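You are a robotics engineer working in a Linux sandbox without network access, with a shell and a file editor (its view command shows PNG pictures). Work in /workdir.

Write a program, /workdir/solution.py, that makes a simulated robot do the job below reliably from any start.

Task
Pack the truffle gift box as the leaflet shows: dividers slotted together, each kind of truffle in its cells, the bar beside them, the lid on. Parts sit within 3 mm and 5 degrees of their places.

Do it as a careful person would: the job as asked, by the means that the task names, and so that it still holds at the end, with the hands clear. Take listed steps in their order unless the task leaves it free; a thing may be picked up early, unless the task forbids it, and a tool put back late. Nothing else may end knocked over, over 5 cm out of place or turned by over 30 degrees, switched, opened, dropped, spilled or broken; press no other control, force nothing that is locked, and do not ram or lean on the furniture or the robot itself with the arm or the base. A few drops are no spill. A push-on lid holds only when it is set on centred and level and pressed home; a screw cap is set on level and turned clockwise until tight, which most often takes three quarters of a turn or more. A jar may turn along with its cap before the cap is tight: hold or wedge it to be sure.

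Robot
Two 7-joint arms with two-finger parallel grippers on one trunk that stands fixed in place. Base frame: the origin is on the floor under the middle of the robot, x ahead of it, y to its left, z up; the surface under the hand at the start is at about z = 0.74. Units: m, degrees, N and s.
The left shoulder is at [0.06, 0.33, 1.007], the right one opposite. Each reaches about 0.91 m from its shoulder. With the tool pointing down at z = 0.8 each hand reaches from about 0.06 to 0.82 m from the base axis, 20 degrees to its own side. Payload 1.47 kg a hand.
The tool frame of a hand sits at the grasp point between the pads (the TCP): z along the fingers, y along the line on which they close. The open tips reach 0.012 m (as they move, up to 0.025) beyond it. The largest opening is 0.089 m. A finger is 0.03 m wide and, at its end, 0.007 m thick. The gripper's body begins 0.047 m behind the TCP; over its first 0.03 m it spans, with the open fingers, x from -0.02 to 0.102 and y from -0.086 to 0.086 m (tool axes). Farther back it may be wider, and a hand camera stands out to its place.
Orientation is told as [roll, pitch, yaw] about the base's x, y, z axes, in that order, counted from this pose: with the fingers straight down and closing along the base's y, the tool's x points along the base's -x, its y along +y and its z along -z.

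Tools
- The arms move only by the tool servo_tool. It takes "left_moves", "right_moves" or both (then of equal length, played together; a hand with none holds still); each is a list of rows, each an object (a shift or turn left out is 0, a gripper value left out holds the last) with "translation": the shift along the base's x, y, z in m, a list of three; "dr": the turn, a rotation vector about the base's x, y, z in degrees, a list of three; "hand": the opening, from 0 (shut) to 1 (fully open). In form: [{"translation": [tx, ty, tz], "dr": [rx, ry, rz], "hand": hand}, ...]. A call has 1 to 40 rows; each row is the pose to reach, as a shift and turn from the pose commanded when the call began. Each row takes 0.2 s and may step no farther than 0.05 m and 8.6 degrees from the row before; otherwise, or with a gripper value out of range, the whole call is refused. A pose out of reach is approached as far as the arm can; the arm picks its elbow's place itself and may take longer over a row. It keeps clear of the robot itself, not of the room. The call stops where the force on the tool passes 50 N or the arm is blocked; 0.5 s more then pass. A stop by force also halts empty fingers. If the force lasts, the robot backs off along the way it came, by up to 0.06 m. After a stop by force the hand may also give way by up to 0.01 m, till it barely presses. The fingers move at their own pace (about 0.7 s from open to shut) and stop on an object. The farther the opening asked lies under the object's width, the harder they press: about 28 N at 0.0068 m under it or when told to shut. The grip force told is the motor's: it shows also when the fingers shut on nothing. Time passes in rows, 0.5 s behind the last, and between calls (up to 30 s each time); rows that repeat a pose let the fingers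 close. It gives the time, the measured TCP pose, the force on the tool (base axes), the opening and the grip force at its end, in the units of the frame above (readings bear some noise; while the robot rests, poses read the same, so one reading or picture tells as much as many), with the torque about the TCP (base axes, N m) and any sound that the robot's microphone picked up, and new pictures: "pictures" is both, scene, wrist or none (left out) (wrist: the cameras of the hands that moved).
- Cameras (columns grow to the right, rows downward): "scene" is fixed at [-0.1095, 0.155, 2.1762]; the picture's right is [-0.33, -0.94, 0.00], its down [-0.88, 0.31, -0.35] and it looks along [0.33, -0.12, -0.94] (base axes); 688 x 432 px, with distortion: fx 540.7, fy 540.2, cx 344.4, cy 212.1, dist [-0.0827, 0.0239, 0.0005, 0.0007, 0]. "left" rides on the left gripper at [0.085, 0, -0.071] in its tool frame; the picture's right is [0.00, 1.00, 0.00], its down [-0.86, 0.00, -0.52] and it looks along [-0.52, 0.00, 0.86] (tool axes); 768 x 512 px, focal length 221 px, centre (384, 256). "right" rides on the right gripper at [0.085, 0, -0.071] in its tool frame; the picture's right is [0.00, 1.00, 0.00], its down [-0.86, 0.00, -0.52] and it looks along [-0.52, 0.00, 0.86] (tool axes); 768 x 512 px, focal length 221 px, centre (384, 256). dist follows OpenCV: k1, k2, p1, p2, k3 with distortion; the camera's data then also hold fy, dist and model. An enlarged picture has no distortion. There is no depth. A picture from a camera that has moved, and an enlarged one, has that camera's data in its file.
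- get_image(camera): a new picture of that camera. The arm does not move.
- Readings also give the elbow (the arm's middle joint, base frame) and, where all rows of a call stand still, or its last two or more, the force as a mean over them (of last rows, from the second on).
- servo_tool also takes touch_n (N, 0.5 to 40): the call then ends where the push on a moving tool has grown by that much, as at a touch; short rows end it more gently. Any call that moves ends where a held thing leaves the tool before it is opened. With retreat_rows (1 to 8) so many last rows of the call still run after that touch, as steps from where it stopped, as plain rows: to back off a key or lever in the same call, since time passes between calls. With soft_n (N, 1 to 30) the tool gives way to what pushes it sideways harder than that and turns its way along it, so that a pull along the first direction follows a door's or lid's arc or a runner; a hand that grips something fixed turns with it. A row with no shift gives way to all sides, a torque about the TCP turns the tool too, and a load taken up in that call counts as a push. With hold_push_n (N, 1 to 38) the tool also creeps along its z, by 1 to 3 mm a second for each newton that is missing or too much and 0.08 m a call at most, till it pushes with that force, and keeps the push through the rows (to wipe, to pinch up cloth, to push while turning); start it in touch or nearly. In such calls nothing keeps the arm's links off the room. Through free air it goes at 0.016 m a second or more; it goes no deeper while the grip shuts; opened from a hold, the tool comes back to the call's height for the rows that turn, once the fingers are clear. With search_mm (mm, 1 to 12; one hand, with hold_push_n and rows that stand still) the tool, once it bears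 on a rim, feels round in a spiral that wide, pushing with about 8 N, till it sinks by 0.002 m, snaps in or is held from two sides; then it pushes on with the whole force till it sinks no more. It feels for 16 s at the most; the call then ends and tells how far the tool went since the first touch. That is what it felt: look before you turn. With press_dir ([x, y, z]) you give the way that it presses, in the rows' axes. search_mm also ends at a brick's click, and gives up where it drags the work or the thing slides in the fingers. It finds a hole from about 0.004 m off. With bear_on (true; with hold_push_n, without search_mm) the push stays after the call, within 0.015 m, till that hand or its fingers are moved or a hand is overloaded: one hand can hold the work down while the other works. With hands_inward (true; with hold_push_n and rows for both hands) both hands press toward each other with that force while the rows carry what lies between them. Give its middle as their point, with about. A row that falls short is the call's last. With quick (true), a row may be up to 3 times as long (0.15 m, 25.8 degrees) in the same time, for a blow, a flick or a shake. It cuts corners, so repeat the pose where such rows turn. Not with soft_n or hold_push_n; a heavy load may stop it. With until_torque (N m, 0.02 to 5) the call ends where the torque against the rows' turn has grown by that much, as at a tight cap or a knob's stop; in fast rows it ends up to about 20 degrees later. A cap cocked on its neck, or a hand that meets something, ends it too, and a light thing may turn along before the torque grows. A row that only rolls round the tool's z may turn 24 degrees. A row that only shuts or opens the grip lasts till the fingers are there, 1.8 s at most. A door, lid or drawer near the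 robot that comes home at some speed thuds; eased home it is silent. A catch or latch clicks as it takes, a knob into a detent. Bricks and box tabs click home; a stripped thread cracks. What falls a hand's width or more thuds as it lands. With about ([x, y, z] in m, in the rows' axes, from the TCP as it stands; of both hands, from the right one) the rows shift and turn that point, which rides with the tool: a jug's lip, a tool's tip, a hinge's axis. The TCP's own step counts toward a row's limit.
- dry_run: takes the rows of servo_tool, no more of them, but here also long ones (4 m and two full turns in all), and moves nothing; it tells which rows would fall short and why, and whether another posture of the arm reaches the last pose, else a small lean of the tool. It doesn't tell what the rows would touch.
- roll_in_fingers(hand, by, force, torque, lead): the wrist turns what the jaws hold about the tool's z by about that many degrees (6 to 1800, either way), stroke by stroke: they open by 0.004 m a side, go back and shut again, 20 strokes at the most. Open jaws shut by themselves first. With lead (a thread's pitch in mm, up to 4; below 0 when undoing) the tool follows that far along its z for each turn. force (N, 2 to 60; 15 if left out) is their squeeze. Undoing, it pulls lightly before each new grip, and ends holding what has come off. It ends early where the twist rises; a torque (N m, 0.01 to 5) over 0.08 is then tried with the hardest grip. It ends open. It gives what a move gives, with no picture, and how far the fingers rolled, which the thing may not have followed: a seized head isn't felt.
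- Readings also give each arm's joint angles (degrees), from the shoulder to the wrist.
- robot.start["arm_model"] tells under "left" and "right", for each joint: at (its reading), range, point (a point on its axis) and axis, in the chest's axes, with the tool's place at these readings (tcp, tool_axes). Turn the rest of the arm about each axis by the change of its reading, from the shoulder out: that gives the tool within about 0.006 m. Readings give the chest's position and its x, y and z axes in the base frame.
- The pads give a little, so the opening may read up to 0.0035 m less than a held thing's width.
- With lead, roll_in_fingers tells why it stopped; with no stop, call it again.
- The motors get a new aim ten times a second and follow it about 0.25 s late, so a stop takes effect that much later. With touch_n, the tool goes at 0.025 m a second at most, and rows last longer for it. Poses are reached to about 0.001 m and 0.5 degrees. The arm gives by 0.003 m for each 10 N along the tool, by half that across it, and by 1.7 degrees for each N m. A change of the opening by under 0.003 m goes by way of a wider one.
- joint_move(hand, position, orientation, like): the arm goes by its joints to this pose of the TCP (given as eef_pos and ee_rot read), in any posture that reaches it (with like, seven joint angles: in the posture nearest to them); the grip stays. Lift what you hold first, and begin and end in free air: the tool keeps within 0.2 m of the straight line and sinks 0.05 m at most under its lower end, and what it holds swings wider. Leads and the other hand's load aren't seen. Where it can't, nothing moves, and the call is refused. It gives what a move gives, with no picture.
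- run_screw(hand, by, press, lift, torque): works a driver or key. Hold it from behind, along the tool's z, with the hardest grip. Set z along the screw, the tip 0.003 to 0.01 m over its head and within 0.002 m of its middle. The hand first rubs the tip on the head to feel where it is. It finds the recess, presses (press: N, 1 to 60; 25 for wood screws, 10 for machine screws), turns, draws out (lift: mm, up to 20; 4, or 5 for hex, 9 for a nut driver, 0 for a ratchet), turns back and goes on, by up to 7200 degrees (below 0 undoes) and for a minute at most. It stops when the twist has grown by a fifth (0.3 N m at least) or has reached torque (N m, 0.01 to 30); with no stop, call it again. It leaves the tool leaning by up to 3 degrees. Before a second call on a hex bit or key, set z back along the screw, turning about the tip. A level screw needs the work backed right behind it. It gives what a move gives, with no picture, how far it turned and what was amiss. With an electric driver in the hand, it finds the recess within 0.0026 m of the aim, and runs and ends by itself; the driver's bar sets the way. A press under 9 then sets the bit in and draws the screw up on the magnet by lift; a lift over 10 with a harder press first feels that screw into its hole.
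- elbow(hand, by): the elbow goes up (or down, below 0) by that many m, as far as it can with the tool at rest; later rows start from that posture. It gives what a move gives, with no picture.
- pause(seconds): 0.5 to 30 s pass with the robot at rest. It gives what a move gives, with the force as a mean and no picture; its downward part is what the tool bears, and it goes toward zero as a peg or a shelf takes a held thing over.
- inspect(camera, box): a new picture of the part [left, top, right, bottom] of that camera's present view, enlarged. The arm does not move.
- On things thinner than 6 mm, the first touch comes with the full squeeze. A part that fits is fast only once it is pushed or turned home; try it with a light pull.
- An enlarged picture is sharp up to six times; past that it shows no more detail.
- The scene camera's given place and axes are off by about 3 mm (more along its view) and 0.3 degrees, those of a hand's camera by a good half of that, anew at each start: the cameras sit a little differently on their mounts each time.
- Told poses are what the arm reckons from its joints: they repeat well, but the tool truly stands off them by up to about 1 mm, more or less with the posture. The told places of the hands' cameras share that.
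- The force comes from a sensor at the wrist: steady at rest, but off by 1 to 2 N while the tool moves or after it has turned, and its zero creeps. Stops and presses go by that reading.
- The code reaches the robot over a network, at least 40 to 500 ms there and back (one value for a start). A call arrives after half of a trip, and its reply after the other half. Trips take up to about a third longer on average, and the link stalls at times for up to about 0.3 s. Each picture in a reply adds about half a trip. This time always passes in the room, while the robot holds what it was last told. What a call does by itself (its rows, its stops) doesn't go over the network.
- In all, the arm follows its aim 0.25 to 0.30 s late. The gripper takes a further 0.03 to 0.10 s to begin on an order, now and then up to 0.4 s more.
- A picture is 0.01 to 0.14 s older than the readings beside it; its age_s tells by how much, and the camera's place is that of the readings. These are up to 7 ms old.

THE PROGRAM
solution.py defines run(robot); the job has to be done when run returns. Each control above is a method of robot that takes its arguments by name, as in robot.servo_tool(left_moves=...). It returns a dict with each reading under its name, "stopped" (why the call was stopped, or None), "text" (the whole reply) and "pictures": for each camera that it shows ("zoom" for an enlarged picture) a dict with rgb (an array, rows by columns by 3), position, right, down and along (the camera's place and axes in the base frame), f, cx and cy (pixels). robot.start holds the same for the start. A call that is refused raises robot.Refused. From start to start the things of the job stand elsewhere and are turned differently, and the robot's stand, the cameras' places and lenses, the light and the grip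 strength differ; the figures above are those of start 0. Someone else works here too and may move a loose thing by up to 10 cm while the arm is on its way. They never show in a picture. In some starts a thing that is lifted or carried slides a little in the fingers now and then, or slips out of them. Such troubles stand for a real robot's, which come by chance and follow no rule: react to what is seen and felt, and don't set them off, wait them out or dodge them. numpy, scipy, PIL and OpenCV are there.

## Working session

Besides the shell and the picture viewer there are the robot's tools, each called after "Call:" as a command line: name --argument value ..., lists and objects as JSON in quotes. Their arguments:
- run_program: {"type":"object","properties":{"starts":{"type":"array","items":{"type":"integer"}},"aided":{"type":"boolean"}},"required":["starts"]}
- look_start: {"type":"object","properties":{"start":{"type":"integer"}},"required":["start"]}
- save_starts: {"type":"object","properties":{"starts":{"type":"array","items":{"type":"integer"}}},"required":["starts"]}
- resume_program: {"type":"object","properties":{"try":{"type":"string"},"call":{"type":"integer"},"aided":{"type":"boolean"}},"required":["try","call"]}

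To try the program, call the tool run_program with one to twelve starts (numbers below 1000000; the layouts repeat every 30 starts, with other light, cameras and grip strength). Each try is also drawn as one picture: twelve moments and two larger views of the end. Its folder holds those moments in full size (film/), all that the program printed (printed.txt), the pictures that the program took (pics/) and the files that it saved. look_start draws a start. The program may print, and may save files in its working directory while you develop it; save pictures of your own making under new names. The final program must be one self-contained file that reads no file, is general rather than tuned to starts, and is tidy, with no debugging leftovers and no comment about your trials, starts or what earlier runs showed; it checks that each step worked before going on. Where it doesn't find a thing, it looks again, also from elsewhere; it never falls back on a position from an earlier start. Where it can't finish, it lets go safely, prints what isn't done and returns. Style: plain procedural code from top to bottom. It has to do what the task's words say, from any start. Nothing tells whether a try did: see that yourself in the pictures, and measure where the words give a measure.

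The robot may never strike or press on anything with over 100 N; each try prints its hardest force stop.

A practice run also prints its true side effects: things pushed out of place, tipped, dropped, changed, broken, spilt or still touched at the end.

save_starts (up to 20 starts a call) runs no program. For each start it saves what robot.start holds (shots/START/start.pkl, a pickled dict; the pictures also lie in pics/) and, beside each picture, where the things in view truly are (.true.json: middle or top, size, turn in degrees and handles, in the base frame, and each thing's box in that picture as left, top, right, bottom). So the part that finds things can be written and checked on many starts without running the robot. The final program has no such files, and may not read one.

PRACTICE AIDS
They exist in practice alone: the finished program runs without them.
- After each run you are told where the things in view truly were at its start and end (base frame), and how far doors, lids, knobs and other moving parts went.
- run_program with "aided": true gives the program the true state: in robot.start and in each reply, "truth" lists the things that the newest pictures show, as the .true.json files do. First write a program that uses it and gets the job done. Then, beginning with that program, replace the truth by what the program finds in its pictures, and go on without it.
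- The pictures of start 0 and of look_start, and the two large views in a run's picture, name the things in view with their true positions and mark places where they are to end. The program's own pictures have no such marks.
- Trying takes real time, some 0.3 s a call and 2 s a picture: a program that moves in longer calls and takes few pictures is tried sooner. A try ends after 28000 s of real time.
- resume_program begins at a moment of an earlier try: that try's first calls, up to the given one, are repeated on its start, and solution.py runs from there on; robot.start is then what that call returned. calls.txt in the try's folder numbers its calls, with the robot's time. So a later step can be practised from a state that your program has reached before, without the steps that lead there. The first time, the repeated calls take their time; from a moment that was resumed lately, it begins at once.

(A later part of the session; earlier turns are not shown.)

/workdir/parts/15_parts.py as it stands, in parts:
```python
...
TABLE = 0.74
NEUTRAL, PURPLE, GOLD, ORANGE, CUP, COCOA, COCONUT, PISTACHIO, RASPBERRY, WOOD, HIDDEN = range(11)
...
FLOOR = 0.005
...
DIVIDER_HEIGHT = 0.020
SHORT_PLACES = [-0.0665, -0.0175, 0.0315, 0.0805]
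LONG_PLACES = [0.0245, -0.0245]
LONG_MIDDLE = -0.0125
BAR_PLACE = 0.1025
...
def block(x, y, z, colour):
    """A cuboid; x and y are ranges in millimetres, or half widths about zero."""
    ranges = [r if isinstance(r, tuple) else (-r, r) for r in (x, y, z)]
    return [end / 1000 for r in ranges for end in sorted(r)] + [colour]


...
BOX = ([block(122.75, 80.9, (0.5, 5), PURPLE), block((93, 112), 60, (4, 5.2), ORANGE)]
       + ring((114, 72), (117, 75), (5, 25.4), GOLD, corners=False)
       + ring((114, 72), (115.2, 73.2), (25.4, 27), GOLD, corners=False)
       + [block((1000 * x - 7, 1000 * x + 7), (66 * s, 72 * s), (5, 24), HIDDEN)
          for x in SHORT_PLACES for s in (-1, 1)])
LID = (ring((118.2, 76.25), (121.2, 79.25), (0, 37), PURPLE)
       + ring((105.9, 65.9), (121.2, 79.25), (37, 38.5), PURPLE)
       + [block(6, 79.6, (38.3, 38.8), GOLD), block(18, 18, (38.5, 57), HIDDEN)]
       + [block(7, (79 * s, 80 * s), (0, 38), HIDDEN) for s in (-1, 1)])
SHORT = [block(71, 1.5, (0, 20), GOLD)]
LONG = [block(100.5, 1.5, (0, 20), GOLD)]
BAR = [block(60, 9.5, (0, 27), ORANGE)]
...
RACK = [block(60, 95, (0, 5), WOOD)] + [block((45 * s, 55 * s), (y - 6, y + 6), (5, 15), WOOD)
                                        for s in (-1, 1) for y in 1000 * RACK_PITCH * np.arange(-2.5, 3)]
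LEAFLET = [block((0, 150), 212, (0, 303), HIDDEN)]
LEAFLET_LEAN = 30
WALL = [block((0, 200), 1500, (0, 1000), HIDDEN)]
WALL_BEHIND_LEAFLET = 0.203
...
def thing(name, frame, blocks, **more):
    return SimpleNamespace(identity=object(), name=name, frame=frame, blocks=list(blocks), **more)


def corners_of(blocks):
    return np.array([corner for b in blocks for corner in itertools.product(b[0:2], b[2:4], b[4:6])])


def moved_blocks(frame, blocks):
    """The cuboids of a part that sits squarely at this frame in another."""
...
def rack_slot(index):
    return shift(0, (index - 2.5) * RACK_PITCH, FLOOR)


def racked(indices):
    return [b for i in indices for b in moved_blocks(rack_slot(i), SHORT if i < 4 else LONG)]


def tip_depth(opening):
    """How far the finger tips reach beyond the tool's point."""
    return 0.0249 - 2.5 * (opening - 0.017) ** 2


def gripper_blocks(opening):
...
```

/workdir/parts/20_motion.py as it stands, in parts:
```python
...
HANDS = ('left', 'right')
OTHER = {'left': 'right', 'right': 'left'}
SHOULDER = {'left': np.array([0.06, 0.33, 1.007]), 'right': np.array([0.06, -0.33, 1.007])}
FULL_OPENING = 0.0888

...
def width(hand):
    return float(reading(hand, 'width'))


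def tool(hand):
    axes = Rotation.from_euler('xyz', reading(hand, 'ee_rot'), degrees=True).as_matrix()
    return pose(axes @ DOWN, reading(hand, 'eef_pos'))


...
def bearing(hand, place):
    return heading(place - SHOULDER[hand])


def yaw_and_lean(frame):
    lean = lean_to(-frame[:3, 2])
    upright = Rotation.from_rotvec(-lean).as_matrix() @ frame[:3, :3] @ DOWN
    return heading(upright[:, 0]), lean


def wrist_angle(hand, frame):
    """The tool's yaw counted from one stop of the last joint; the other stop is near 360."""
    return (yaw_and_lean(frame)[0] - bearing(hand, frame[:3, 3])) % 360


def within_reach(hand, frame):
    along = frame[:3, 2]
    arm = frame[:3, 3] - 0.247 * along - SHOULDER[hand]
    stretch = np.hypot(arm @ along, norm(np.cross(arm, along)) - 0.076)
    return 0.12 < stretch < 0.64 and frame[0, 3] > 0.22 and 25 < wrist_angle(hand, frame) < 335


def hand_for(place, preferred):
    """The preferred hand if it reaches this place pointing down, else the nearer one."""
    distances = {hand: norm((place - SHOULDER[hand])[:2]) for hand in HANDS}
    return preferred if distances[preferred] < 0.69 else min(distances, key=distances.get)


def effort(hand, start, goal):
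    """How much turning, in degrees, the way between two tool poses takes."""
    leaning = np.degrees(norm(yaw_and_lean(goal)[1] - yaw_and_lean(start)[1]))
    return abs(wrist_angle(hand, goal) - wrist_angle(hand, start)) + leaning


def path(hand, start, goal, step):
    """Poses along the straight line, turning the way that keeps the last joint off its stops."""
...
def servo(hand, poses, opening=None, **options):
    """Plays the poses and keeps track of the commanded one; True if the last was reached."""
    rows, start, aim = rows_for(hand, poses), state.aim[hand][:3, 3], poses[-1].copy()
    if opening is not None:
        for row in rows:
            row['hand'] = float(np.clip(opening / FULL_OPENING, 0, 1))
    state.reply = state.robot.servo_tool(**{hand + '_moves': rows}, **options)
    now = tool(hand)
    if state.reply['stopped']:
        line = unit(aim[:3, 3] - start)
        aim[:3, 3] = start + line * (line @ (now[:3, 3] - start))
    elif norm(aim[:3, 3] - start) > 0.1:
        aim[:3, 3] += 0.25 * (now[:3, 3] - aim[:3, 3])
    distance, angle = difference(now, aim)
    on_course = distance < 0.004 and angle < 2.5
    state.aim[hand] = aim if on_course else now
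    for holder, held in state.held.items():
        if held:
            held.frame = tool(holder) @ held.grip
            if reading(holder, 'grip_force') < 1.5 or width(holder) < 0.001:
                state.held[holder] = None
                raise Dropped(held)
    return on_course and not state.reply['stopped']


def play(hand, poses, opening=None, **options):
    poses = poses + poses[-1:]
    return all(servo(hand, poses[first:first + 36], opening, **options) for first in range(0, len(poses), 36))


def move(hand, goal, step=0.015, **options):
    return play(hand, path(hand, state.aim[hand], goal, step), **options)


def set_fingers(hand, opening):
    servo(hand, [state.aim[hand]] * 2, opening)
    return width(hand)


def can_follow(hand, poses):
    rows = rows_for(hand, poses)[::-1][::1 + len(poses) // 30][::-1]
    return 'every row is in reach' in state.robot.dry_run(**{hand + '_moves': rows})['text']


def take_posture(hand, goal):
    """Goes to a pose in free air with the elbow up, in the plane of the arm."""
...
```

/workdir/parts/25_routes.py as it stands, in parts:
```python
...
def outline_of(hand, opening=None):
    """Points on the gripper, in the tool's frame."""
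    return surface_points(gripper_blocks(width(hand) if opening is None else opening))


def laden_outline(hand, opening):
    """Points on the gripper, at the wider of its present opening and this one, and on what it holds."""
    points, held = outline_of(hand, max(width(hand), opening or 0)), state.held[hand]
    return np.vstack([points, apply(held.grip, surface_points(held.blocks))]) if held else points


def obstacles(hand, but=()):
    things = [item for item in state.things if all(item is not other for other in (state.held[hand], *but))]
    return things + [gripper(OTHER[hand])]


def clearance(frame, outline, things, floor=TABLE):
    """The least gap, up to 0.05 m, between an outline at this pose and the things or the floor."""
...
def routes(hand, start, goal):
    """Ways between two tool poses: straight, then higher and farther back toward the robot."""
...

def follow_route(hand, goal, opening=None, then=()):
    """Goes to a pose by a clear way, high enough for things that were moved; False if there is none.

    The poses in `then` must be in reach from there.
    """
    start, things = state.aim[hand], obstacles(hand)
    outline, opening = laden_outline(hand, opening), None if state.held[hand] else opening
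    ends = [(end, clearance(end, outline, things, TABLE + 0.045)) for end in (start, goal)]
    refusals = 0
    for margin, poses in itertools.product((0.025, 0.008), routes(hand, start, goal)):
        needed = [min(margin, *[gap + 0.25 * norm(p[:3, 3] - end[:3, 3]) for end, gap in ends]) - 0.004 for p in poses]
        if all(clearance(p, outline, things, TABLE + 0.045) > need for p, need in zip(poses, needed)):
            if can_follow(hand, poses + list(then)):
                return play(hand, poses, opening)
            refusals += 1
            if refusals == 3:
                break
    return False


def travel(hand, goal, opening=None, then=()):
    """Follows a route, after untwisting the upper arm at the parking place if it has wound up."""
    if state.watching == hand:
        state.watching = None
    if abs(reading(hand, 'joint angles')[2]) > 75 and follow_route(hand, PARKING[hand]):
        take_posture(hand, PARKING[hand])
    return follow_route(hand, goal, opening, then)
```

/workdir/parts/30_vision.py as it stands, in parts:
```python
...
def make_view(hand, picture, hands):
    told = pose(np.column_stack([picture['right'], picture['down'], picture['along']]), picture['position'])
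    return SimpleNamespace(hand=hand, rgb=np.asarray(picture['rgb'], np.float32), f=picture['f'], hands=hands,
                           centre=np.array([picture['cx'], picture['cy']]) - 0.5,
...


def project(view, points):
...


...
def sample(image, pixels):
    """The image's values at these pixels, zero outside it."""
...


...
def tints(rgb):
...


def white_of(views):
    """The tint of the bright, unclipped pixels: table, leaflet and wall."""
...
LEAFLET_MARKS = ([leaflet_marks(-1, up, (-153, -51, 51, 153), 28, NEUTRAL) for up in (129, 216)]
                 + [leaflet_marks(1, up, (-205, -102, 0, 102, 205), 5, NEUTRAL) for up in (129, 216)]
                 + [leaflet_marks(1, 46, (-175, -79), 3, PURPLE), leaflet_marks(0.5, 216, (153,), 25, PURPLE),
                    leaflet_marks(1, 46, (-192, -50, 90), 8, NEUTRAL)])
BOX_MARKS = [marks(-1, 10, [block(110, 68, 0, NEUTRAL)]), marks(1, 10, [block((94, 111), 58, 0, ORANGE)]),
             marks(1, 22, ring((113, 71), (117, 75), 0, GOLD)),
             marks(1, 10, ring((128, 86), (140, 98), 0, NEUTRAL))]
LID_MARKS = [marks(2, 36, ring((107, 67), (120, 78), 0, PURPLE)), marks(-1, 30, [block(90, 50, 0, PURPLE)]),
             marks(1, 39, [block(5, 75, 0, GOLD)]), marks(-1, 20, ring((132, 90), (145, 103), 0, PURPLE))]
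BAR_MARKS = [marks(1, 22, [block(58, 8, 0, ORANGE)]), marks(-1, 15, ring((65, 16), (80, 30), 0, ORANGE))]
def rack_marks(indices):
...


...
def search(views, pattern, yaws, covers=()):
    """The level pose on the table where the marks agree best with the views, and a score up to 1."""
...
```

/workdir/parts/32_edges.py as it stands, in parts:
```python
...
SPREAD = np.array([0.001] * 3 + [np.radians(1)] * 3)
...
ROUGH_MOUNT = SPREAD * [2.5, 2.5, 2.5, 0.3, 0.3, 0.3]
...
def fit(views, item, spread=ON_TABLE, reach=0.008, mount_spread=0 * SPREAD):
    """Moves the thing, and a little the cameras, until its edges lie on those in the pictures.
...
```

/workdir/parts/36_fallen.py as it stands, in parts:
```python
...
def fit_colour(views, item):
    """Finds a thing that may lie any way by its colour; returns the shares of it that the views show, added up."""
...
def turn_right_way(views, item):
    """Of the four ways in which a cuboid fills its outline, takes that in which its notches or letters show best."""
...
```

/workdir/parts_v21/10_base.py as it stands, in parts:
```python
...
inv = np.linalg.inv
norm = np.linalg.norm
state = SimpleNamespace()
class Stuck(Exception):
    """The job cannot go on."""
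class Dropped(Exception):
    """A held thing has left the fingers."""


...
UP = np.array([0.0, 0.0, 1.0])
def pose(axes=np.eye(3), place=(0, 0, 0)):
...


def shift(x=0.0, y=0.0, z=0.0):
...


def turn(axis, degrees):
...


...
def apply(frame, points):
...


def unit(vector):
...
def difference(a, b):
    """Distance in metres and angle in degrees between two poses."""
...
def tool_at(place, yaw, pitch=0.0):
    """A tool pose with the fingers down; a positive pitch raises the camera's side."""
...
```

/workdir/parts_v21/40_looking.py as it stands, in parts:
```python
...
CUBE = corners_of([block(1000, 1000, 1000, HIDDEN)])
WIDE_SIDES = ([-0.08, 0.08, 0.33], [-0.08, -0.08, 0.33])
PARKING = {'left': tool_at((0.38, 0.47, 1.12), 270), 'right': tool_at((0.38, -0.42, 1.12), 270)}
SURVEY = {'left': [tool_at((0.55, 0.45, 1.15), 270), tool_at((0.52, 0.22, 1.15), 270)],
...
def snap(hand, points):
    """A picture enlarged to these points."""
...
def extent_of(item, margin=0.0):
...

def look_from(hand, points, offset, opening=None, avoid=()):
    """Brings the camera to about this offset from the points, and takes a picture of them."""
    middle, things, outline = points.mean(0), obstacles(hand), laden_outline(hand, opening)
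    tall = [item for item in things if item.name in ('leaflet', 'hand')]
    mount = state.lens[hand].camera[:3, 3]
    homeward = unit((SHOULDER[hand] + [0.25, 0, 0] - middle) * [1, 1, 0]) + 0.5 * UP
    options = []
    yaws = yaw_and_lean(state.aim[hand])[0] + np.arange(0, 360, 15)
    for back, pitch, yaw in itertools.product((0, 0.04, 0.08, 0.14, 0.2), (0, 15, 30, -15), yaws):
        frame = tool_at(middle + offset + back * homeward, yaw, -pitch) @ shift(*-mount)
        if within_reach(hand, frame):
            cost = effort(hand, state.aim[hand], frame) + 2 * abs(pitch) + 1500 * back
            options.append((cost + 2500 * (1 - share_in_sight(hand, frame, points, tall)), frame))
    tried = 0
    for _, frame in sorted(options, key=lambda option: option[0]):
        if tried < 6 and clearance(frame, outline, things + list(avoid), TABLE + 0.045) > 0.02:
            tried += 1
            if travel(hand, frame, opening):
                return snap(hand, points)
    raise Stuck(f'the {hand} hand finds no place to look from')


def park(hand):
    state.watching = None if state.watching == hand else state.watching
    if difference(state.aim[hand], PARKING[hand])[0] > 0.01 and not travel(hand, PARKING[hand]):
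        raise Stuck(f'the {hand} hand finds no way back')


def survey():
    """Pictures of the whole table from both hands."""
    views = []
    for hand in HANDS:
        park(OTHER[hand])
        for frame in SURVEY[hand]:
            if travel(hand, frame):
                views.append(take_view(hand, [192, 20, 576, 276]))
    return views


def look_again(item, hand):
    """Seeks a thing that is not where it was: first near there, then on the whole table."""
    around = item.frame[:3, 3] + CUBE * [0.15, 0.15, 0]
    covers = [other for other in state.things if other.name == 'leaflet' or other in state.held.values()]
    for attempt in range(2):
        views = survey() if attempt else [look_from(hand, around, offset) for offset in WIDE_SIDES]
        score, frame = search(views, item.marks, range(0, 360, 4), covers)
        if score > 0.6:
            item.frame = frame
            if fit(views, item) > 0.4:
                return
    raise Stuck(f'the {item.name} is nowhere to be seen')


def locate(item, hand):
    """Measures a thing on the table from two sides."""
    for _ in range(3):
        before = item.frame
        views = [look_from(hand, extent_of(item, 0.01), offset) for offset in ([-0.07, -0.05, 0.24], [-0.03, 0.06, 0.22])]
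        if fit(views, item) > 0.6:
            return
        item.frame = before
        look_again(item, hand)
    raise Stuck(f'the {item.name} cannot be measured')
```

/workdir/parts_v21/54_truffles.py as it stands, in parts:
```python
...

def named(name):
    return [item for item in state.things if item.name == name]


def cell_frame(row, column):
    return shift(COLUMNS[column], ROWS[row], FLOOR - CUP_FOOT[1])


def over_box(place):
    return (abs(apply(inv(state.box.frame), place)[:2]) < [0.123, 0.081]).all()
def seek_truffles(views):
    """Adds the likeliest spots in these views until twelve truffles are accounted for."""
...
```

```bash
cd /workdir && python3 - <<'E'
def sub(path, a, b):
    s=open(path).read(); assert s.count(a)==1,(path,a,s.count(a)); open(path,'w').write(s.replace(a,b))
P='parts/15_parts.py'
sub(P,"""def corners_of(blocks):""","""def named(name):
    return [item for item in state.things if item.name == name]


def forget(item):
    state.things = [other for other in state.things if other is not item]


def corners_of(blocks):""")
sub(P,"SimpleNamespace(identity=object(), name=name,","SimpleNamespace(name=name,")
P='parts/20_motion.py'
sub(P,"""                state.held[holder] = None
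""","""                state.held[holder] = None
                held.frame[:3, 3] = (held.frame[:3, 3] + held.taken_at) / 2
""")
sub('parts/10_base.py','"""A held thing has left the fingers."""','"""A held thing has left the fingers, somewhere on the way from where it was taken."""')
P='parts/25_routes.py'
s=open(P).read()
a=s.index("def follow_route"); b=s.index("def travel")
s=s[:a]+'''def room_at(frame, outline, things):
    """The gap to the things, and the height over anything that may have been moved since it was seen."""
    return np.array([clearance(frame, outline, things), apply(frame, outline)[:, 2].min() - TABLE - 0.045])


def follow_route(hand, goal, opening=None, then=()):
    """Goes to a pose by a clear way; False if there is none. The poses in `then` must be in reach from there."""
    start, things = state.aim[hand], obstacles(hand)
    outline, opening = laden_outline(hand, opening), None if state.held[hand] else opening
    ends = [(end[:3, 3], room_at(end, outline, things)) for end in (start, goal)]
    refusals = 0
    for margin, poses in itertools.product((0.02, 0.004), routes(hand, start, goal)):
        near_ends = [[room - 0.0015 + 0.25 * max(0, norm(p[:3, 3] - end) - 0.012) for end, room in ends] for p in poses]
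        needed = np.minimum(margin, np.min(near_ends, 1))
        if all((room_at(p, outline, things) > need).all() for p, need in zip(poses, needed)):
            if can_follow(hand, poses + list(then)):
                return play(hand, poses, opening)
            refusals += 1
            if refusals == 3:
                break
    return False


'''+s[b:]
open(P,'w').write(s)
P='parts/40_looking.py'
sub(P,"def look_from(hand, points, offset, opening=None, avoid=()):","def look_from(hand, points, offset, opening=None, avoid=(), yaws=None):")
sub(P,"    yaws = yaw_and_lean(state.aim[hand])[0] + np.arange(0, 360, 15)\n","    if yaws is None:\n        yaws = yaw_and_lean(state.aim[hand])[0] + np.arange(0, 360, 15)\n")
sub(P,"    state.watching = None if state.watching == hand else state.watching\n","")
sub(P,"""def survey():
    \"\"\"Pictures of the whole table from both hands.\"\"\"""","""def survey(aside=0.0):
    \"\"\"Pictures of the whole table from both hands.\"\"\"""")
sub(P,"            if travel(hand, frame):\n                views.append","            if travel(hand, shift(aside, aside) @ frame):\n                views.append")
sub(P,"""    for attempt in range(2):
        views = survey() if attempt else [look_from(hand, around, offset) for offset in WIDE_SIDES]
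""","""    for aside in (None, 0, -0.06):
        views = [look_from(hand, around, side) for side in WIDE_SIDES] if aside is None else survey(aside)
""")
sub(P,"""            if fit(views, item) > 0.4:
                return
""","""            if fit(views, item) > 0.4:
                park(OTHER[hand])
                return
""")
sub(P,"""        views = [look_from(hand, extent_of(item, 0.01), offset) for offset in ([-0.07, -0.05, 0.24], [-0.03, 0.06, 0.22])]
""","""        views = [look_from(hand, extent_of(item, 0.01), side) for side in NEAR_SIDES]
""")
sub(P,"PARKING = {","NEAR_SIDES = ([-0.07, -0.05, 0.24], [-0.03, 0.06, 0.22])\nPARKING = {")
E
cat > parts/45_handling.py <<'E'


# ---------------------------------------------------------------- picking and placing

def backed(frame, distance):
    return frame @ shift(z=-distance)


def raised(frame, height):
    return shift(z=height) @ frame


def lower(hand, goal, force, beyond=0.0):
    """Goes to the goal, or a little beyond, unless it touches first; returns how far it stayed short."""
    way = unit(goal[:3, 3] - state.aim[hand][:3, 3])
    move(hand, shift(*beyond * way) @ goal, step=0.004, touch_n=force)
    return float((goal[:3, 3] - tool(hand)[:3, 3]) @ way)


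def take_hold(hand, item):
    item.grip, item.taken_at = inv(tool(hand)) @ item.frame, item.frame[:3, 3].copy()
    state.held[hand] = item


def let_go(hand, opening):
    state.held[hand] = None
    set_fingers(hand, opening)


def approach(hand, base, grips, opening, height=0.035, floor=TABLE):
    """Brings the hand over the best of these (cost, tool pose on a thing) that is free; returns it, or None."""
    outline, things, options = outline_of(hand, opening), obstacles(hand, but=[base]), []
    ranked = [(cost + effort(hand, state.aim[hand], base.frame @ grip), grip) for cost, grip in grips
              if all(within_reach(hand, backed(base.frame @ grip, back)) for back in (0, height))]
    for cost, grip in sorted(ranked, key=lambda option: option[0]):
        if sum(total < cost for total, _ in options) >= 12:
            break
        gaps = (clearance(backed(base.frame @ grip, back), outline, things, floor) for back in (0, 0.012, height))
        gaps = list(itertools.takewhile(lambda gap: gap > 0.0005, gaps))
        if len(gaps) == 3:
            options.append((cost + 40000 * max(0, 0.005 - min(gaps)), grip))
    for _, grip in sorted(options, key=lambda option: option[0])[:12]:
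        if travel(hand, backed(base.frame @ grip, height), opening, then=[base.frame @ grip]):
            return grip
    return None


def grasp(hand, goal, thickness, beyond=0.0):
    """Goes in to a grip and shuts the fingers; True if they hold something about this thick, else it backs off."""
    opening = width(hand)
    move(hand, backed(goal, 0.02))
    if lower(hand, goal, 5, beyond) < 0.002 and 0.5 * thickness < set_fingers(hand, 0) < thickness + 0.003:
        return True
    set_fingers(hand, opening)
    move(hand, backed(goal, 0.035))
    return False


def still_there(hand, item):
    """A last look from over the grip; True if the thing has hardly moved."""
    before = item.frame
    if fit([snap(hand, extent_of(item, 0.01))], item, reach=0.004) < 0.55:
        item.frame = before
        locate(item, hand)
        return False
    distance, angle = difference(before, item.frame)
    return distance < 0.005 and angle < 3


def pick(hand, base, grips, thickness):
    """Shuts the fingers by one of these (cost, grip) on a thing that stands on the table; True if they hold."""
    for _ in range(4):
        grip = approach(hand, base, grips, thickness + FINGER_ROOM)
        if grip is None:
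            return False
        if still_there(hand, base):
            return grasp(hand, base.frame @ grip, thickness)
    return False


def seat_for(hand, seats, grip):
    """Of these seats in the box, the one that this grip can serve with the least turning, or None."""
    outline, things, usable = outline_of(hand, 0.03), named('leaflet') + named('wall'), []
    for seat in seats:
        goal = state.box.frame @ seat @ grip
        if all(within_reach(hand, raised(goal, z)) for z in (0, 0.05)) and clearance(goal, outline, things, 0) > 0.005:
            usable.append((effort(hand, state.aim[hand], goal), seat))
    return min(usable, key=lambda option: option[0])[1] if usable else None


def clear_of_box(hand, seat, grip, opening):
    """The seat, raised until the fingers have room to open there."""
    outline = outline_of(hand, opening)
    return next(raised(seat, z) for z in np.arange(0, 0.2, 0.0005)
                if clearance(state.box.frame @ raised(seat, z) @ grip, outline, [state.box]) > 0.0008)


def watch_box(hand):
    """Sets the idle hand's camera where it sees the box from the side, out of the working hand's way."""
    if state.watching != hand:
        offset = np.array([-0.16, 0.24 if hand == 'left' else -0.24, 0.19])
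        points = apply(state.box.frame, corners_of([block(123, 81, (0, 60), HIDDEN)]))
        look_from(hand, points, offset, 0.004, [thing('room', state.box.frame, [block(185, 140, (0, 400), HIDDEN)])])
        state.watching = hand


def box_views(hand, points):
    """Pictures from the working and the watching hand, with the box measured in them; None if it has moved."""
    hands = [hand] + [state.watching] * (state.watching == OTHER[hand])
    views, before = [snap(h, points) for h in hands], state.box.frame
    if fit(views, state.box) > 0.5:
        return views
    state.box.frame = before
    look_again(state.box, hand)
    return None


def line_up(hand, item, hover, spread):
    """Carries the held thing to just over a seat in the box and measures both there; returns the seat."""
    for _ in range(6):
        watch_box(OTHER[hand])
        seat = seat_for(hand, item.seats, inv(item.grip))
        if seat is None or not travel(hand, state.box.frame @ seat @ hover @ inv(item.grip)):
            raise Stuck(f'there is no way to the box with the {item.name}')
        views = box_views(hand, np.vstack([extent_of(state.box), extent_of(item, 0.01)]))
        if views and fit(views, item, spread) > 0.5:
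            fit(views[:1], item, spread * [1, 1, 0, 0, 0, 1], reach=0.004)
            take_hold(hand, item)
            distance, angle = difference(item.frame, state.box.frame @ seat @ hover)
            if distance < 0.005 and angle < 2:
                return seat
    raise Stuck(f'the {item.name} cannot be lined up with the box')


def is_home(views, item, seat, spread):
    """Whether these pictures show the thing on its seat."""
    item.frame = state.box.frame @ seat
    if not views or fit(views, item, spread) < 0.5:
        return False
    distance, angle = difference(item.frame, state.box.frame @ seat)
    return distance < 0.0025 and angle < 4


def joins_box(hand, item, seat, spread):
    """Looks at a thing that was let go in the box; if it is home, it counts as a part of the box from now on."""
    if not is_home(box_views(hand, extent_of(state.box)), item, seat, spread):
        return False
    forget(item)
    state.box.blocks += moved_blocks(seat, item.blocks)
    return True
E
cat > parts/47_mending.py <<'E'


# ---------------------------------------------------------------- cuboids: dividers and bar

def thickness_of(item, side=0):
    """What lies between the fingers when they come from above (side 0) or from one of the other long sides."""
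    return item.blocks[0][5] if side % 2 else 2 * item.blocks[0][3]


def depth_of(item, side):
    return min(item.depth, thickness_of(item, side + 1) / 2)


def side_grip(item, side, along, yaw, roll=0, pitch=0):
    """A grip on a long side; a rolled hand turns the thing square as it shuts."""
    depth = depth_of(item, side)
    face = shift(z=item.blocks[0][5] / 2) @ turn('x', 90 * side) @ shift(along, 0, thickness_of(item, side + 1) / 2)
    leaning = shift(z=-depth / 2) @ turn('x', roll) @ turn('y', pitch)
    return face @ leaning @ tool_at((0, 0, tip_depth(0.01) - depth / 2), yaw)


def top_grips(hand, item, rolls=range(-36, 37, 2), pitches=(0,)):
    """The grips, with their costs, by which this hand can set the thing into the box."""
    return [(60 * abs(roll) + 150 * abs(pitch) + 15000 * abs(along), side_grip(item, 0, along, yaw, roll, pitch))
            for (along, yaw), pitch in itertools.product(item.holds, pitches)
            if seat_for(hand, item.seats, side_grip(item, 0, along, yaw, 0, pitch)) is not None for roll in rolls]


def passing_grips(hand, item, side, rolls=(0,)):
    """Any grips on this side; cheaper where they leave the other hand room for a grip on the top."""
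    wanted = np.array([grip[0, 3] for _, grip in top_grips(OTHER[hand], item, [0])])
    end = item.blocks[0][1] - 0.008
    return [(1500 + 60 * abs(roll) + 3000 * abs(along) + 1500 * (abs(wanted - along) < 0.048).all(),
             side_grip(item, side, along, yaw, roll))
            for along, yaw, roll in itertools.product(np.linspace(-end, end, 15), (0, 180), rolls)]


def hold_square(hand, item):
    """Takes hold of a cuboid, which the pads have turned square and brought to their middle."""
    grip = inv(tool(hand)) @ item.frame
    normal = max((sign * grip[:3, k] for k in (1, 2) for sign in (-1, 1)), key=lambda axis: axis[1])
    squaring = Rotation.from_rotvec(unit(np.cross(normal, [0, 1, 0])) * np.arccos(min(1, normal[1]))).as_matrix()
    grip = shift(z=0.02) @ pose(squaring) @ shift(z=-0.02) @ grip
    item.frame = tool(hand) @ shift(y=-apply(grip, corners_of(item.blocks))[:, 1].mean()) @ grip
    take_hold(hand, item)


def meetings(giver, item, grips, opening):
    """Poses in the air where the other hand can take the held thing by one of these grips, best first."""
    taker, held, options = OTHER[giver], inv(item.grip), []
    outlines = {giver: outline_of(giver), taker: outline_of(taker, opening)}
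    fingers = [thing('fingers', held, gripper_blocks(width(giver) + FINGER_ROOM))]
    things = [other for other in state.things if other is not item]
    for cost, grip in grips:
        if abs(held[:3, 2] @ grip[:3, 2]) > 0.5 or clearance(grip, outlines[taker], fingers, -1) < 0.008:
            continue
        holds = {giver: held, taker: grip}
        leftward, up = unit(holds['right'][:3, 2] - holds['left'][:3, 2]), -unit(held[:3, 2] + grip[:3, 2])
        for back, yaw in itertools.product((0.03, 0.09), range(-45, 46, 15)):
            place = shift(state.box.frame[0, 3] - back, np.clip(state.box.frame[1, 3], -0.1, 0.1), TABLE + 0.12)
            frame = place @ turn('z', yaw) @ pose([np.cross(leftward, up), leftward, up])
            tools = {hand: frame @ holds[hand] for hand in HANDS}
            if all(within_reach(h, tools[h]) and clearance(tools[h], outlines[h], things) > 0.02 for h in HANDS):
                twisted = sum(max(0, abs(wrist_angle(hand, tools[hand]) - 180) - 120) for hand in HANDS)
                options.append((cost + 4 * abs(yaw) + 10 * twisted + 500 * back, frame, grip))
    return sorted(options, key=lambda option: option[0])


def hand_over(giver, item, side, grips):
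    """Passes the held thing to the other hand, by one of these grips on this side; True if that hand has it."""
    taker, thickness = OTHER[giver], thickness_of(item, side)
    for _, frame, grip in meetings(giver, item, grips, thickness + FINGER_ROOM)[:6]:
        park(taker)
        if not (travel(giver, frame @ inv(item.grip))
                and travel(taker, backed(frame @ grip, 0.05), thickness + FINGER_ROOM, then=[frame @ grip])):
            continue
        views = [snap(hand, extent_of(item, 0.01)) for hand in (taker, giver)]
        if fit(views, item, SPREAD * [3, 2, 2, 4, 2, 2], reach=0.006) > 0.4:
            take_hold(giver, item)
        state.held[giver] = None
        if grasp(taker, tool(giver) @ item.grip @ grip, thickness, min(0.004, item.depth - depth_of(item, side))):
            hold_square(taker, item)
            set_fingers(giver, width(giver) + FINGER_ROOM)
            move(giver, backed(state.aim[giver], 0.07))
            return True
        state.held[giver] = item
    return False


# ---------------------------------------------------------------- picking up what has fallen

def find_fallen(hand, item):
    """Seeks a thing round where it was lost, then on the whole table, and measures it; returns the hand for it."""
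    forget(item)
    around = np.append(item.frame[:2, 3], TABLE) + CUBE * [0.17, 0.17, 0]
    for aside in (None, 0, -0.06):
        park(OTHER[hand])
        views = [look_from(hand, around, side) for side in WIDE_SIDES] if aside is None else survey(aside)
        if fit_colour(views, item) > 0.25:
            hand = hand_for(item.frame[:3, 3], hand)
            park(OTHER[hand])
            across = unit(np.cross(UP, item.frame[:3, 0]))
            views = [look_from(hand, extent_of(item, 0.015), 0.19 * UP + step * across) for step in (-0.11, 0, 0.11)]
            if fit_colour(views, item) > 0.6:
                state.things.append(item)
                if item.name != 'lid':
                    turn_right_way(views, item)
                return hand
    raise Stuck(f'a fallen {item.name} is nowhere to be seen')


def pick_cuboid(hand, item):
    """Picks up a cuboid however it lies, and passes it on till it is held by its top; returns that hand, or None."""
    for side in sorted(range(4), key=lambda side: (item.frame @ side_grip(item, side, 0, 0))[2, 2])[:2]:
        thickness, beyond = thickness_of(item, side), min(0.004, item.depth - depth_of(item, side))
        final = top_grips(hand, item) if side == 0 else []
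        grips = final + passing_grips(hand, item, side, (-3, 0, 3) if beyond else range(-36, 37, 6))
        grip = approach(hand, item, grips, thickness + FINGER_ROOM)
        if grip is not None:
            break
    if grip is None or not grasp(hand, item.frame @ grip, thickness, beyond):
        return None
    hold_square(hand, item)
    move(hand, raised(state.aim[hand], 0.035), step=0.008)
    if any(grip is other for _, other in final):
        return hand
    for _ in range(4):
        if hand_over(hand, item, 0, top_grips(OTHER[hand], item, [0])):
            return OTHER[hand]
        if not any(hand_over(hand, item, side, passing_grips(OTHER[hand], item, side)) for side in range(4)):
            break
        hand = OTHER[hand]
    raise Stuck(f'a fallen {item.name} cannot be turned upright')


def put_in(hand, item, pick_up, pick_again, insert):
    """Picks a part up and sets it in, and does so anew from wherever it falls or comes to sit wrong."""
    for attempt in range(8):
        try:
            if attempt:
                hand = find_fallen(hand, item)
            holder = pick_again(hand, item) if attempt else pick_up(hand, item)
            if holder and insert(holder, item):
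                return
        except Dropped:
            print(f'The {item.name} slipped out of the fingers.')
    raise Stuck(f'the {item.name} cannot be brought to its place')
E
cat > parts/50_job.py <<'E'


# ---------------------------------------------------------------- getting ready

# The wrist's angle, and the camera's place from the box.
CALIBRATION_VIEWS = ((300, [-0.03, -0.05, 0.27]), (210, [-0.02, 0.05, 0.3]), (120, [-0.06, -0.03, 0.24]),
                     (45, [0.02, 0.0, 0.3]), (90, [-0.06, 0.06, 0.21]))


def begin(robot):
    state.robot, state.reply, state.things = robot, robot.start, []
    state.aim = {hand: tool(hand) for hand in HANDS}
    state.held, state.watching = dict.fromkeys(HANDS), None
    state.packed, state.flat_spots, state.false_spots = [], [], []
    state.mount = {hand: np.eye(4) for hand in HANDS}
    state.lens = {hand: make_view(hand, robot.start['pictures'][hand], []) for hand in HANDS}
    for hand in HANDS:
        state.lens[hand].camera = inv(tool(hand)) @ state.lens[hand].camera


def find_things(views):
    """Makes a model of the table from these pictures; True if every large thing shows well in them."""
    state.white = {hand: white_of([view for view in views if view.hand == hand]) for hand in HANDS}
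    worst, foot = search(views, LEAFLET_MARKS, [0])
    things = [thing('leaflet', foot @ turn('y', LEAFLET_LEAN), LEAFLET),
              thing('wall', foot @ shift(WALL_BEHIND_LEAFLET - 0.01), WALL)]
    for name, blocks, pattern in (('box', BOX, BOX_MARKS), ('rack', RACK + racked(range(6)), rack_marks(range(6))),
                                  ('lid', LID, LID_MARKS), ('bar', BAR, BAR_MARKS)):
        score, frame = search(views, pattern, range(0, 360, 4), things)
        things.append(thing(name, frame, blocks, marks=pattern))
        setattr(state, name, things[-1])
        worst = min(worst, score)
    state.things = things if worst > 0.4 else []
    return worst > 0.4


def calibrate(hand):
    """Finds how the camera sits on this hand, from pictures of the box with the hand turned all ways."""
    park(OTHER[hand])
    for _ in range(3):
        before, views = state.box.frame, []
        for wrist, offset in CALIBRATION_VIEWS:
            yaws = bearing(hand, before[:3, 3]) + wrist + np.array([-20, 0, 20])
            views.append(look_from(hand, extent_of(state.box, 0.01), offset, yaws=yaws))
        if fit(views, state.box, mount_spread=ROUGH_MOUNT) > 0.7:
            return
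        state.box.frame, state.mount[hand] = before, np.eye(4)
        look_again(state.box, hand)
    raise Stuck(f'the {hand} camera cannot be calibrated on the box')


def measure_wall(hand):
    """Finds the dark line where the table meets the wall, to the left of the leaflet."""
    wall = named('wall')[0]
    grid = 0.001 * np.moveaxis(np.mgrid[-10:45, 230:470:4, 0:1], 0, -1)[:, :, 0]
    view = look_from(hand, apply(wall.frame, grid[::18, ::59].reshape(-1, 3)), [-0.13, 0, 0.27])
    brightness = tints(sample(view.rgb, project(view, apply(wall.frame, grid))))[..., 2]
    profile = np.percentile(brightness - brightness[-1], 75, axis=1)
    if profile.min() < -0.1:
        wall.frame = wall.frame @ shift(grid[profile.argmin(), 0, 0])


def get_ready():
    for hand in HANDS:
        move(hand, shift(z=1.15 - state.aim[hand][2, 3]) @ state.aim[hand], step=0.04, opening=0.01)
    for hand in HANDS:
        take_posture(hand, PARKING[hand])
    for aside in (0, 0.06, -0.06):
        views = survey(aside)
        if find_things(views):
            break
    else:
        raise Stuck('the parts are not all to be seen')
    seek_truffles(views)
    calibrate('right')
    calibrate('left')
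    measure_wall('left')
E
cat > parts/52_dividers.py <<'E'


# ---------------------------------------------------------------- dividers

NUDGES = ((0, 0), (0, 0), (0.0008, 0), (-0.0008, 0), (0, 0.0012), (0, -0.0012), (0.0016, 0), (-0.0016, 0))


def make_divider(index):
    """A short divider fits either way round; a long one is held between two crossings, with its near end in view."""
    if index < 4:
        blocks, holds = SHORT, [(0, 0), (0, 180)]
        seats = [shift(SHORT_PLACES[index], 0, FLOOR) @ turn('z', yaw) for yaw in (90, -90)]
        notches = [(x, 0, DIVIDER_HEIGHT - z) for x in LONG_PLACES for z in (0.001, 0.003, 0.005)]
    else:
        blocks, holds = LONG, [(-0.0265, 0), (0.0195, 180)]
        seats = [shift(LONG_MIDDLE, LONG_PLACES[index - 4], FLOOR)]
        notches = [(x - LONG_MIDDLE, 0, z) for x in SHORT_PLACES for z in (0.002, 0.004, 0.006)]
    return thing('divider', state.rack.frame @ rack_slot(index), blocks,
                 index=index, colour=GOLD, depth=0.01, holds=holds, seats=seats, signs=np.array(notches))


def pick_divider(hand, divider):
    rack, slot, rest = state.rack, rack_slot(divider.index), range(divider.index + 1, 6)
    outline = outline_of(hand, thickness_of(divider) + FINGER_ROOM)
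    beside = [thing('rack', inv(slot), RACK + racked(rest))]
    grips = [(cost, slot @ grip) for cost, grip in top_grips(hand, divider) if clearance(grip, outline, beside, -1) > 0]
    rack.blocks, rack.marks = RACK + racked([divider.index, *rest]), rack_marks([divider.index, *rest])
    held = pick(hand, rack, grips, thickness_of(divider))
    rack.blocks, rack.marks, divider.frame = RACK + racked(rest), rack_marks(rest), rack.frame @ slot
    if not held:
        return None
    state.things.append(divider)
    hold_square(hand, divider)
    move(hand, backed(state.aim[hand], 0.03), step=0.006)
    return hand


def insert_divider(hand, divider):
    """Feels the divider into its guides and presses it down; True if it is seen to be home."""
    hover = shift(-0.016 * np.sign(divider.grip[0, 0]), 0.014, 0.036)
    for nudge in NUDGES:
        seat = line_up(hand, divider, hover, SPREAD * [3, 0.4, 2, 0.7, 3, 0.4])
        goal = state.box.frame @ seat @ shift(*nudge) @ inv(divider.grip)
        play(hand, path(hand, state.aim[hand], raised(goal, 0.03), 0.006) + [raised(goal, 0.026)] * 2)
        if lower(hand, goal, 3) < 0.0203 and lower(hand, raised(goal, -0.004), 8) < 0.006:
            let_go(hand, thickness_of(divider) + FINGER_ROOM)
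            move(hand, raised(goal, 0.04))
            return joins_box(hand, divider, seat, SPREAD * [0.3, 1, 2, 2, 3, 1])
        move(hand, raised(goal, 0.036), step=0.006)
    raise Stuck('a divider does not go in')


def fit_dividers(indices):
    for index in indices:
        if state.watching != 'right':
            park('right')
            locate(state.rack, 'left')
            watch_box('right')
        put_in('left', make_divider(index), pick_divider, pick_cuboid, insert_divider)
E
cat > parts/56_bar_lid.py <<'E'


# ---------------------------------------------------------------- the bar

def pick_bar(hand, bar):
    park(OTHER[hand])
    locate(bar, hand)
    if not pick(hand, bar, top_grips(hand, bar, range(-28, 29, 4), (0, -8, 8)), thickness_of(bar)):
        return None
    hold_square(hand, bar)
    move(hand, backed(state.aim[hand], 0.03), step=0.008)
    return hand


def insert_bar(hand, bar):
    seat = line_up(hand, bar, shift(z=0.042), SPREAD * [2, 0.4, 2, 2, 3, 0.5])
    goal = state.box.frame @ clear_of_box(hand, seat, inv(bar.grip), 0.026) @ inv(bar.grip)
    move(hand, raised(goal, 0.03))
    lower(hand, goal, 5)
    let_go(hand, 0.026)
    move(hand, raised(goal, 0.04))
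    return joins_box(hand, bar, seat, SPREAD * [3, 3, 1, 2, 1, 3])


def pack_bar():
    bar = state.bar
    bar.colour, bar.depth = ORANGE, 0.007
    bar.holds = list(itertools.product((0, 0.015, -0.015, 0.03, -0.03, 0.042, -0.042), (0, 180)))
    bar.seats = [shift(BAR_PLACE, 0, FLOOR) @ turn('z', yaw) for yaw in (90, -90)]
    bar.signs = np.array([(x, y, 0.027) for x in np.arange(-0.04, 0.04, 0.001) for y in (-0.002, 0.002)])
    put_in('right', bar, pick_bar, pick_cuboid, insert_bar)


# ---------------------------------------------------------------- the lid

BOW_WIDTH = 0.036


def bow_grips(hand, lid):
    grips = [tool_at((0, 0, 0.0415 + tip_depth(0.03)), yaw) for yaw in range(0, 360, 90)]
    return [(0, grip) for grip in grips if seat_for(hand, lid.seats, grip) is not None]


def lift_lid(hand, lid):
    take_hold(hand, lid)
    move(hand, raised(state.aim[hand], 0.04), step=0.008)
    return hand


def pick_lid(hand, lid):
    park(OTHER[hand])
    locate(lid, hand)
    return lift_lid(hand, lid) if pick(hand, lid, bow_grips(hand, lid), BOW_WIDTH) else None


def pick_fallen_lid(hand, lid):
    grip = approach(hand, lid, bow_grips(hand, lid), BOW_WIDTH + FINGER_ROOM)
    if grip is None:
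        return None
    fit([snap(hand, extent_of(lid, 0.01))], lid, SPREAD * 2, reach=0.006)
    return lift_lid(hand, lid) if grasp(hand, lid.frame @ grip, BOW_WIDTH) else None


def set_lid_on(hand, lid):
    """Sets the lid on level and presses it home; True if it is seen to be there."""
    for _ in range(4):
        seat = line_up(hand, lid, shift(z=0.04), SPREAD * [2, 2, 2, 3, 3, 3])
        goal = state.box.frame @ seat @ inv(lid.grip)
        move(hand, raised(goal, 0.034))
        if lower(hand, goal, 6) < 0.003:
            lower(hand, raised(goal, -0.008), 15)
            let_go(hand, BOW_WIDTH + FINGER_ROOM)
            move(hand, raised(goal, 0.05))
            return is_home([snap(h, extent_of(lid, 0.01)) for h in (hand, OTHER[hand])], lid, seat, SPREAD * 2)
        move(hand, raised(goal, 0.04), step=0.006)
    raise Stuck('the lid does not go on')


def close_lid():
    lid = state.lid
    lid.colour, lid.seats = PURPLE, [shift(z=FLOOR) @ turn('z', yaw) for yaw in (0, 180)]
    put_in('left', lid, pick_lid, pick_fallen_lid, set_lid_on)
E
cat > parts/60_run.py <<'E'


# ---------------------------------------------------------------- the job

def withdraw(hand):
    """Sets down what the hand still holds, and takes the hand out of the way."""
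    try:
        if state.held[hand]:
            lower(hand, shift(z=TABLE - state.aim[hand][2, 3]) @ state.aim[hand], 3)
            let_go(hand, width(hand) + FINGER_ROOM)
            move(hand, backed(state.aim[hand], 0.04))
        travel(hand, PARKING[hand])
    except Dropped:
        withdraw(hand)


def run(robot):
    begin(robot)
    steps = [('finding the parts', get_ready, ()),
             ('the short dividers', fit_dividers, [range(4)]),
             ('the long dividers', fit_dividers, [range(4, 6)]),
             ('the truffles', pack_truffles, ()),
             ('the bar', pack_bar, ()),
             ('the lid', close_lid, ())]
    for number, (_, step, arguments) in enumerate(steps):
        try:
            step(*arguments)
        except (Stuck, robot.Refused) as trouble:
            print(f'Stopped: {trouble}. Not done:', ', '.join(name for name, _, _ in steps[number:]))
            break
    else:
        print('The box is packed and closed.')
    for hand in HANDS:
        withdraw(hand)
E
sed -i 's/^FULL_OPENING = 0.0888/FULL_OPENING = 0.0888\nFINGER_ROOM = 0.011/' parts/20_motion.py
```

```text
(no output)
```

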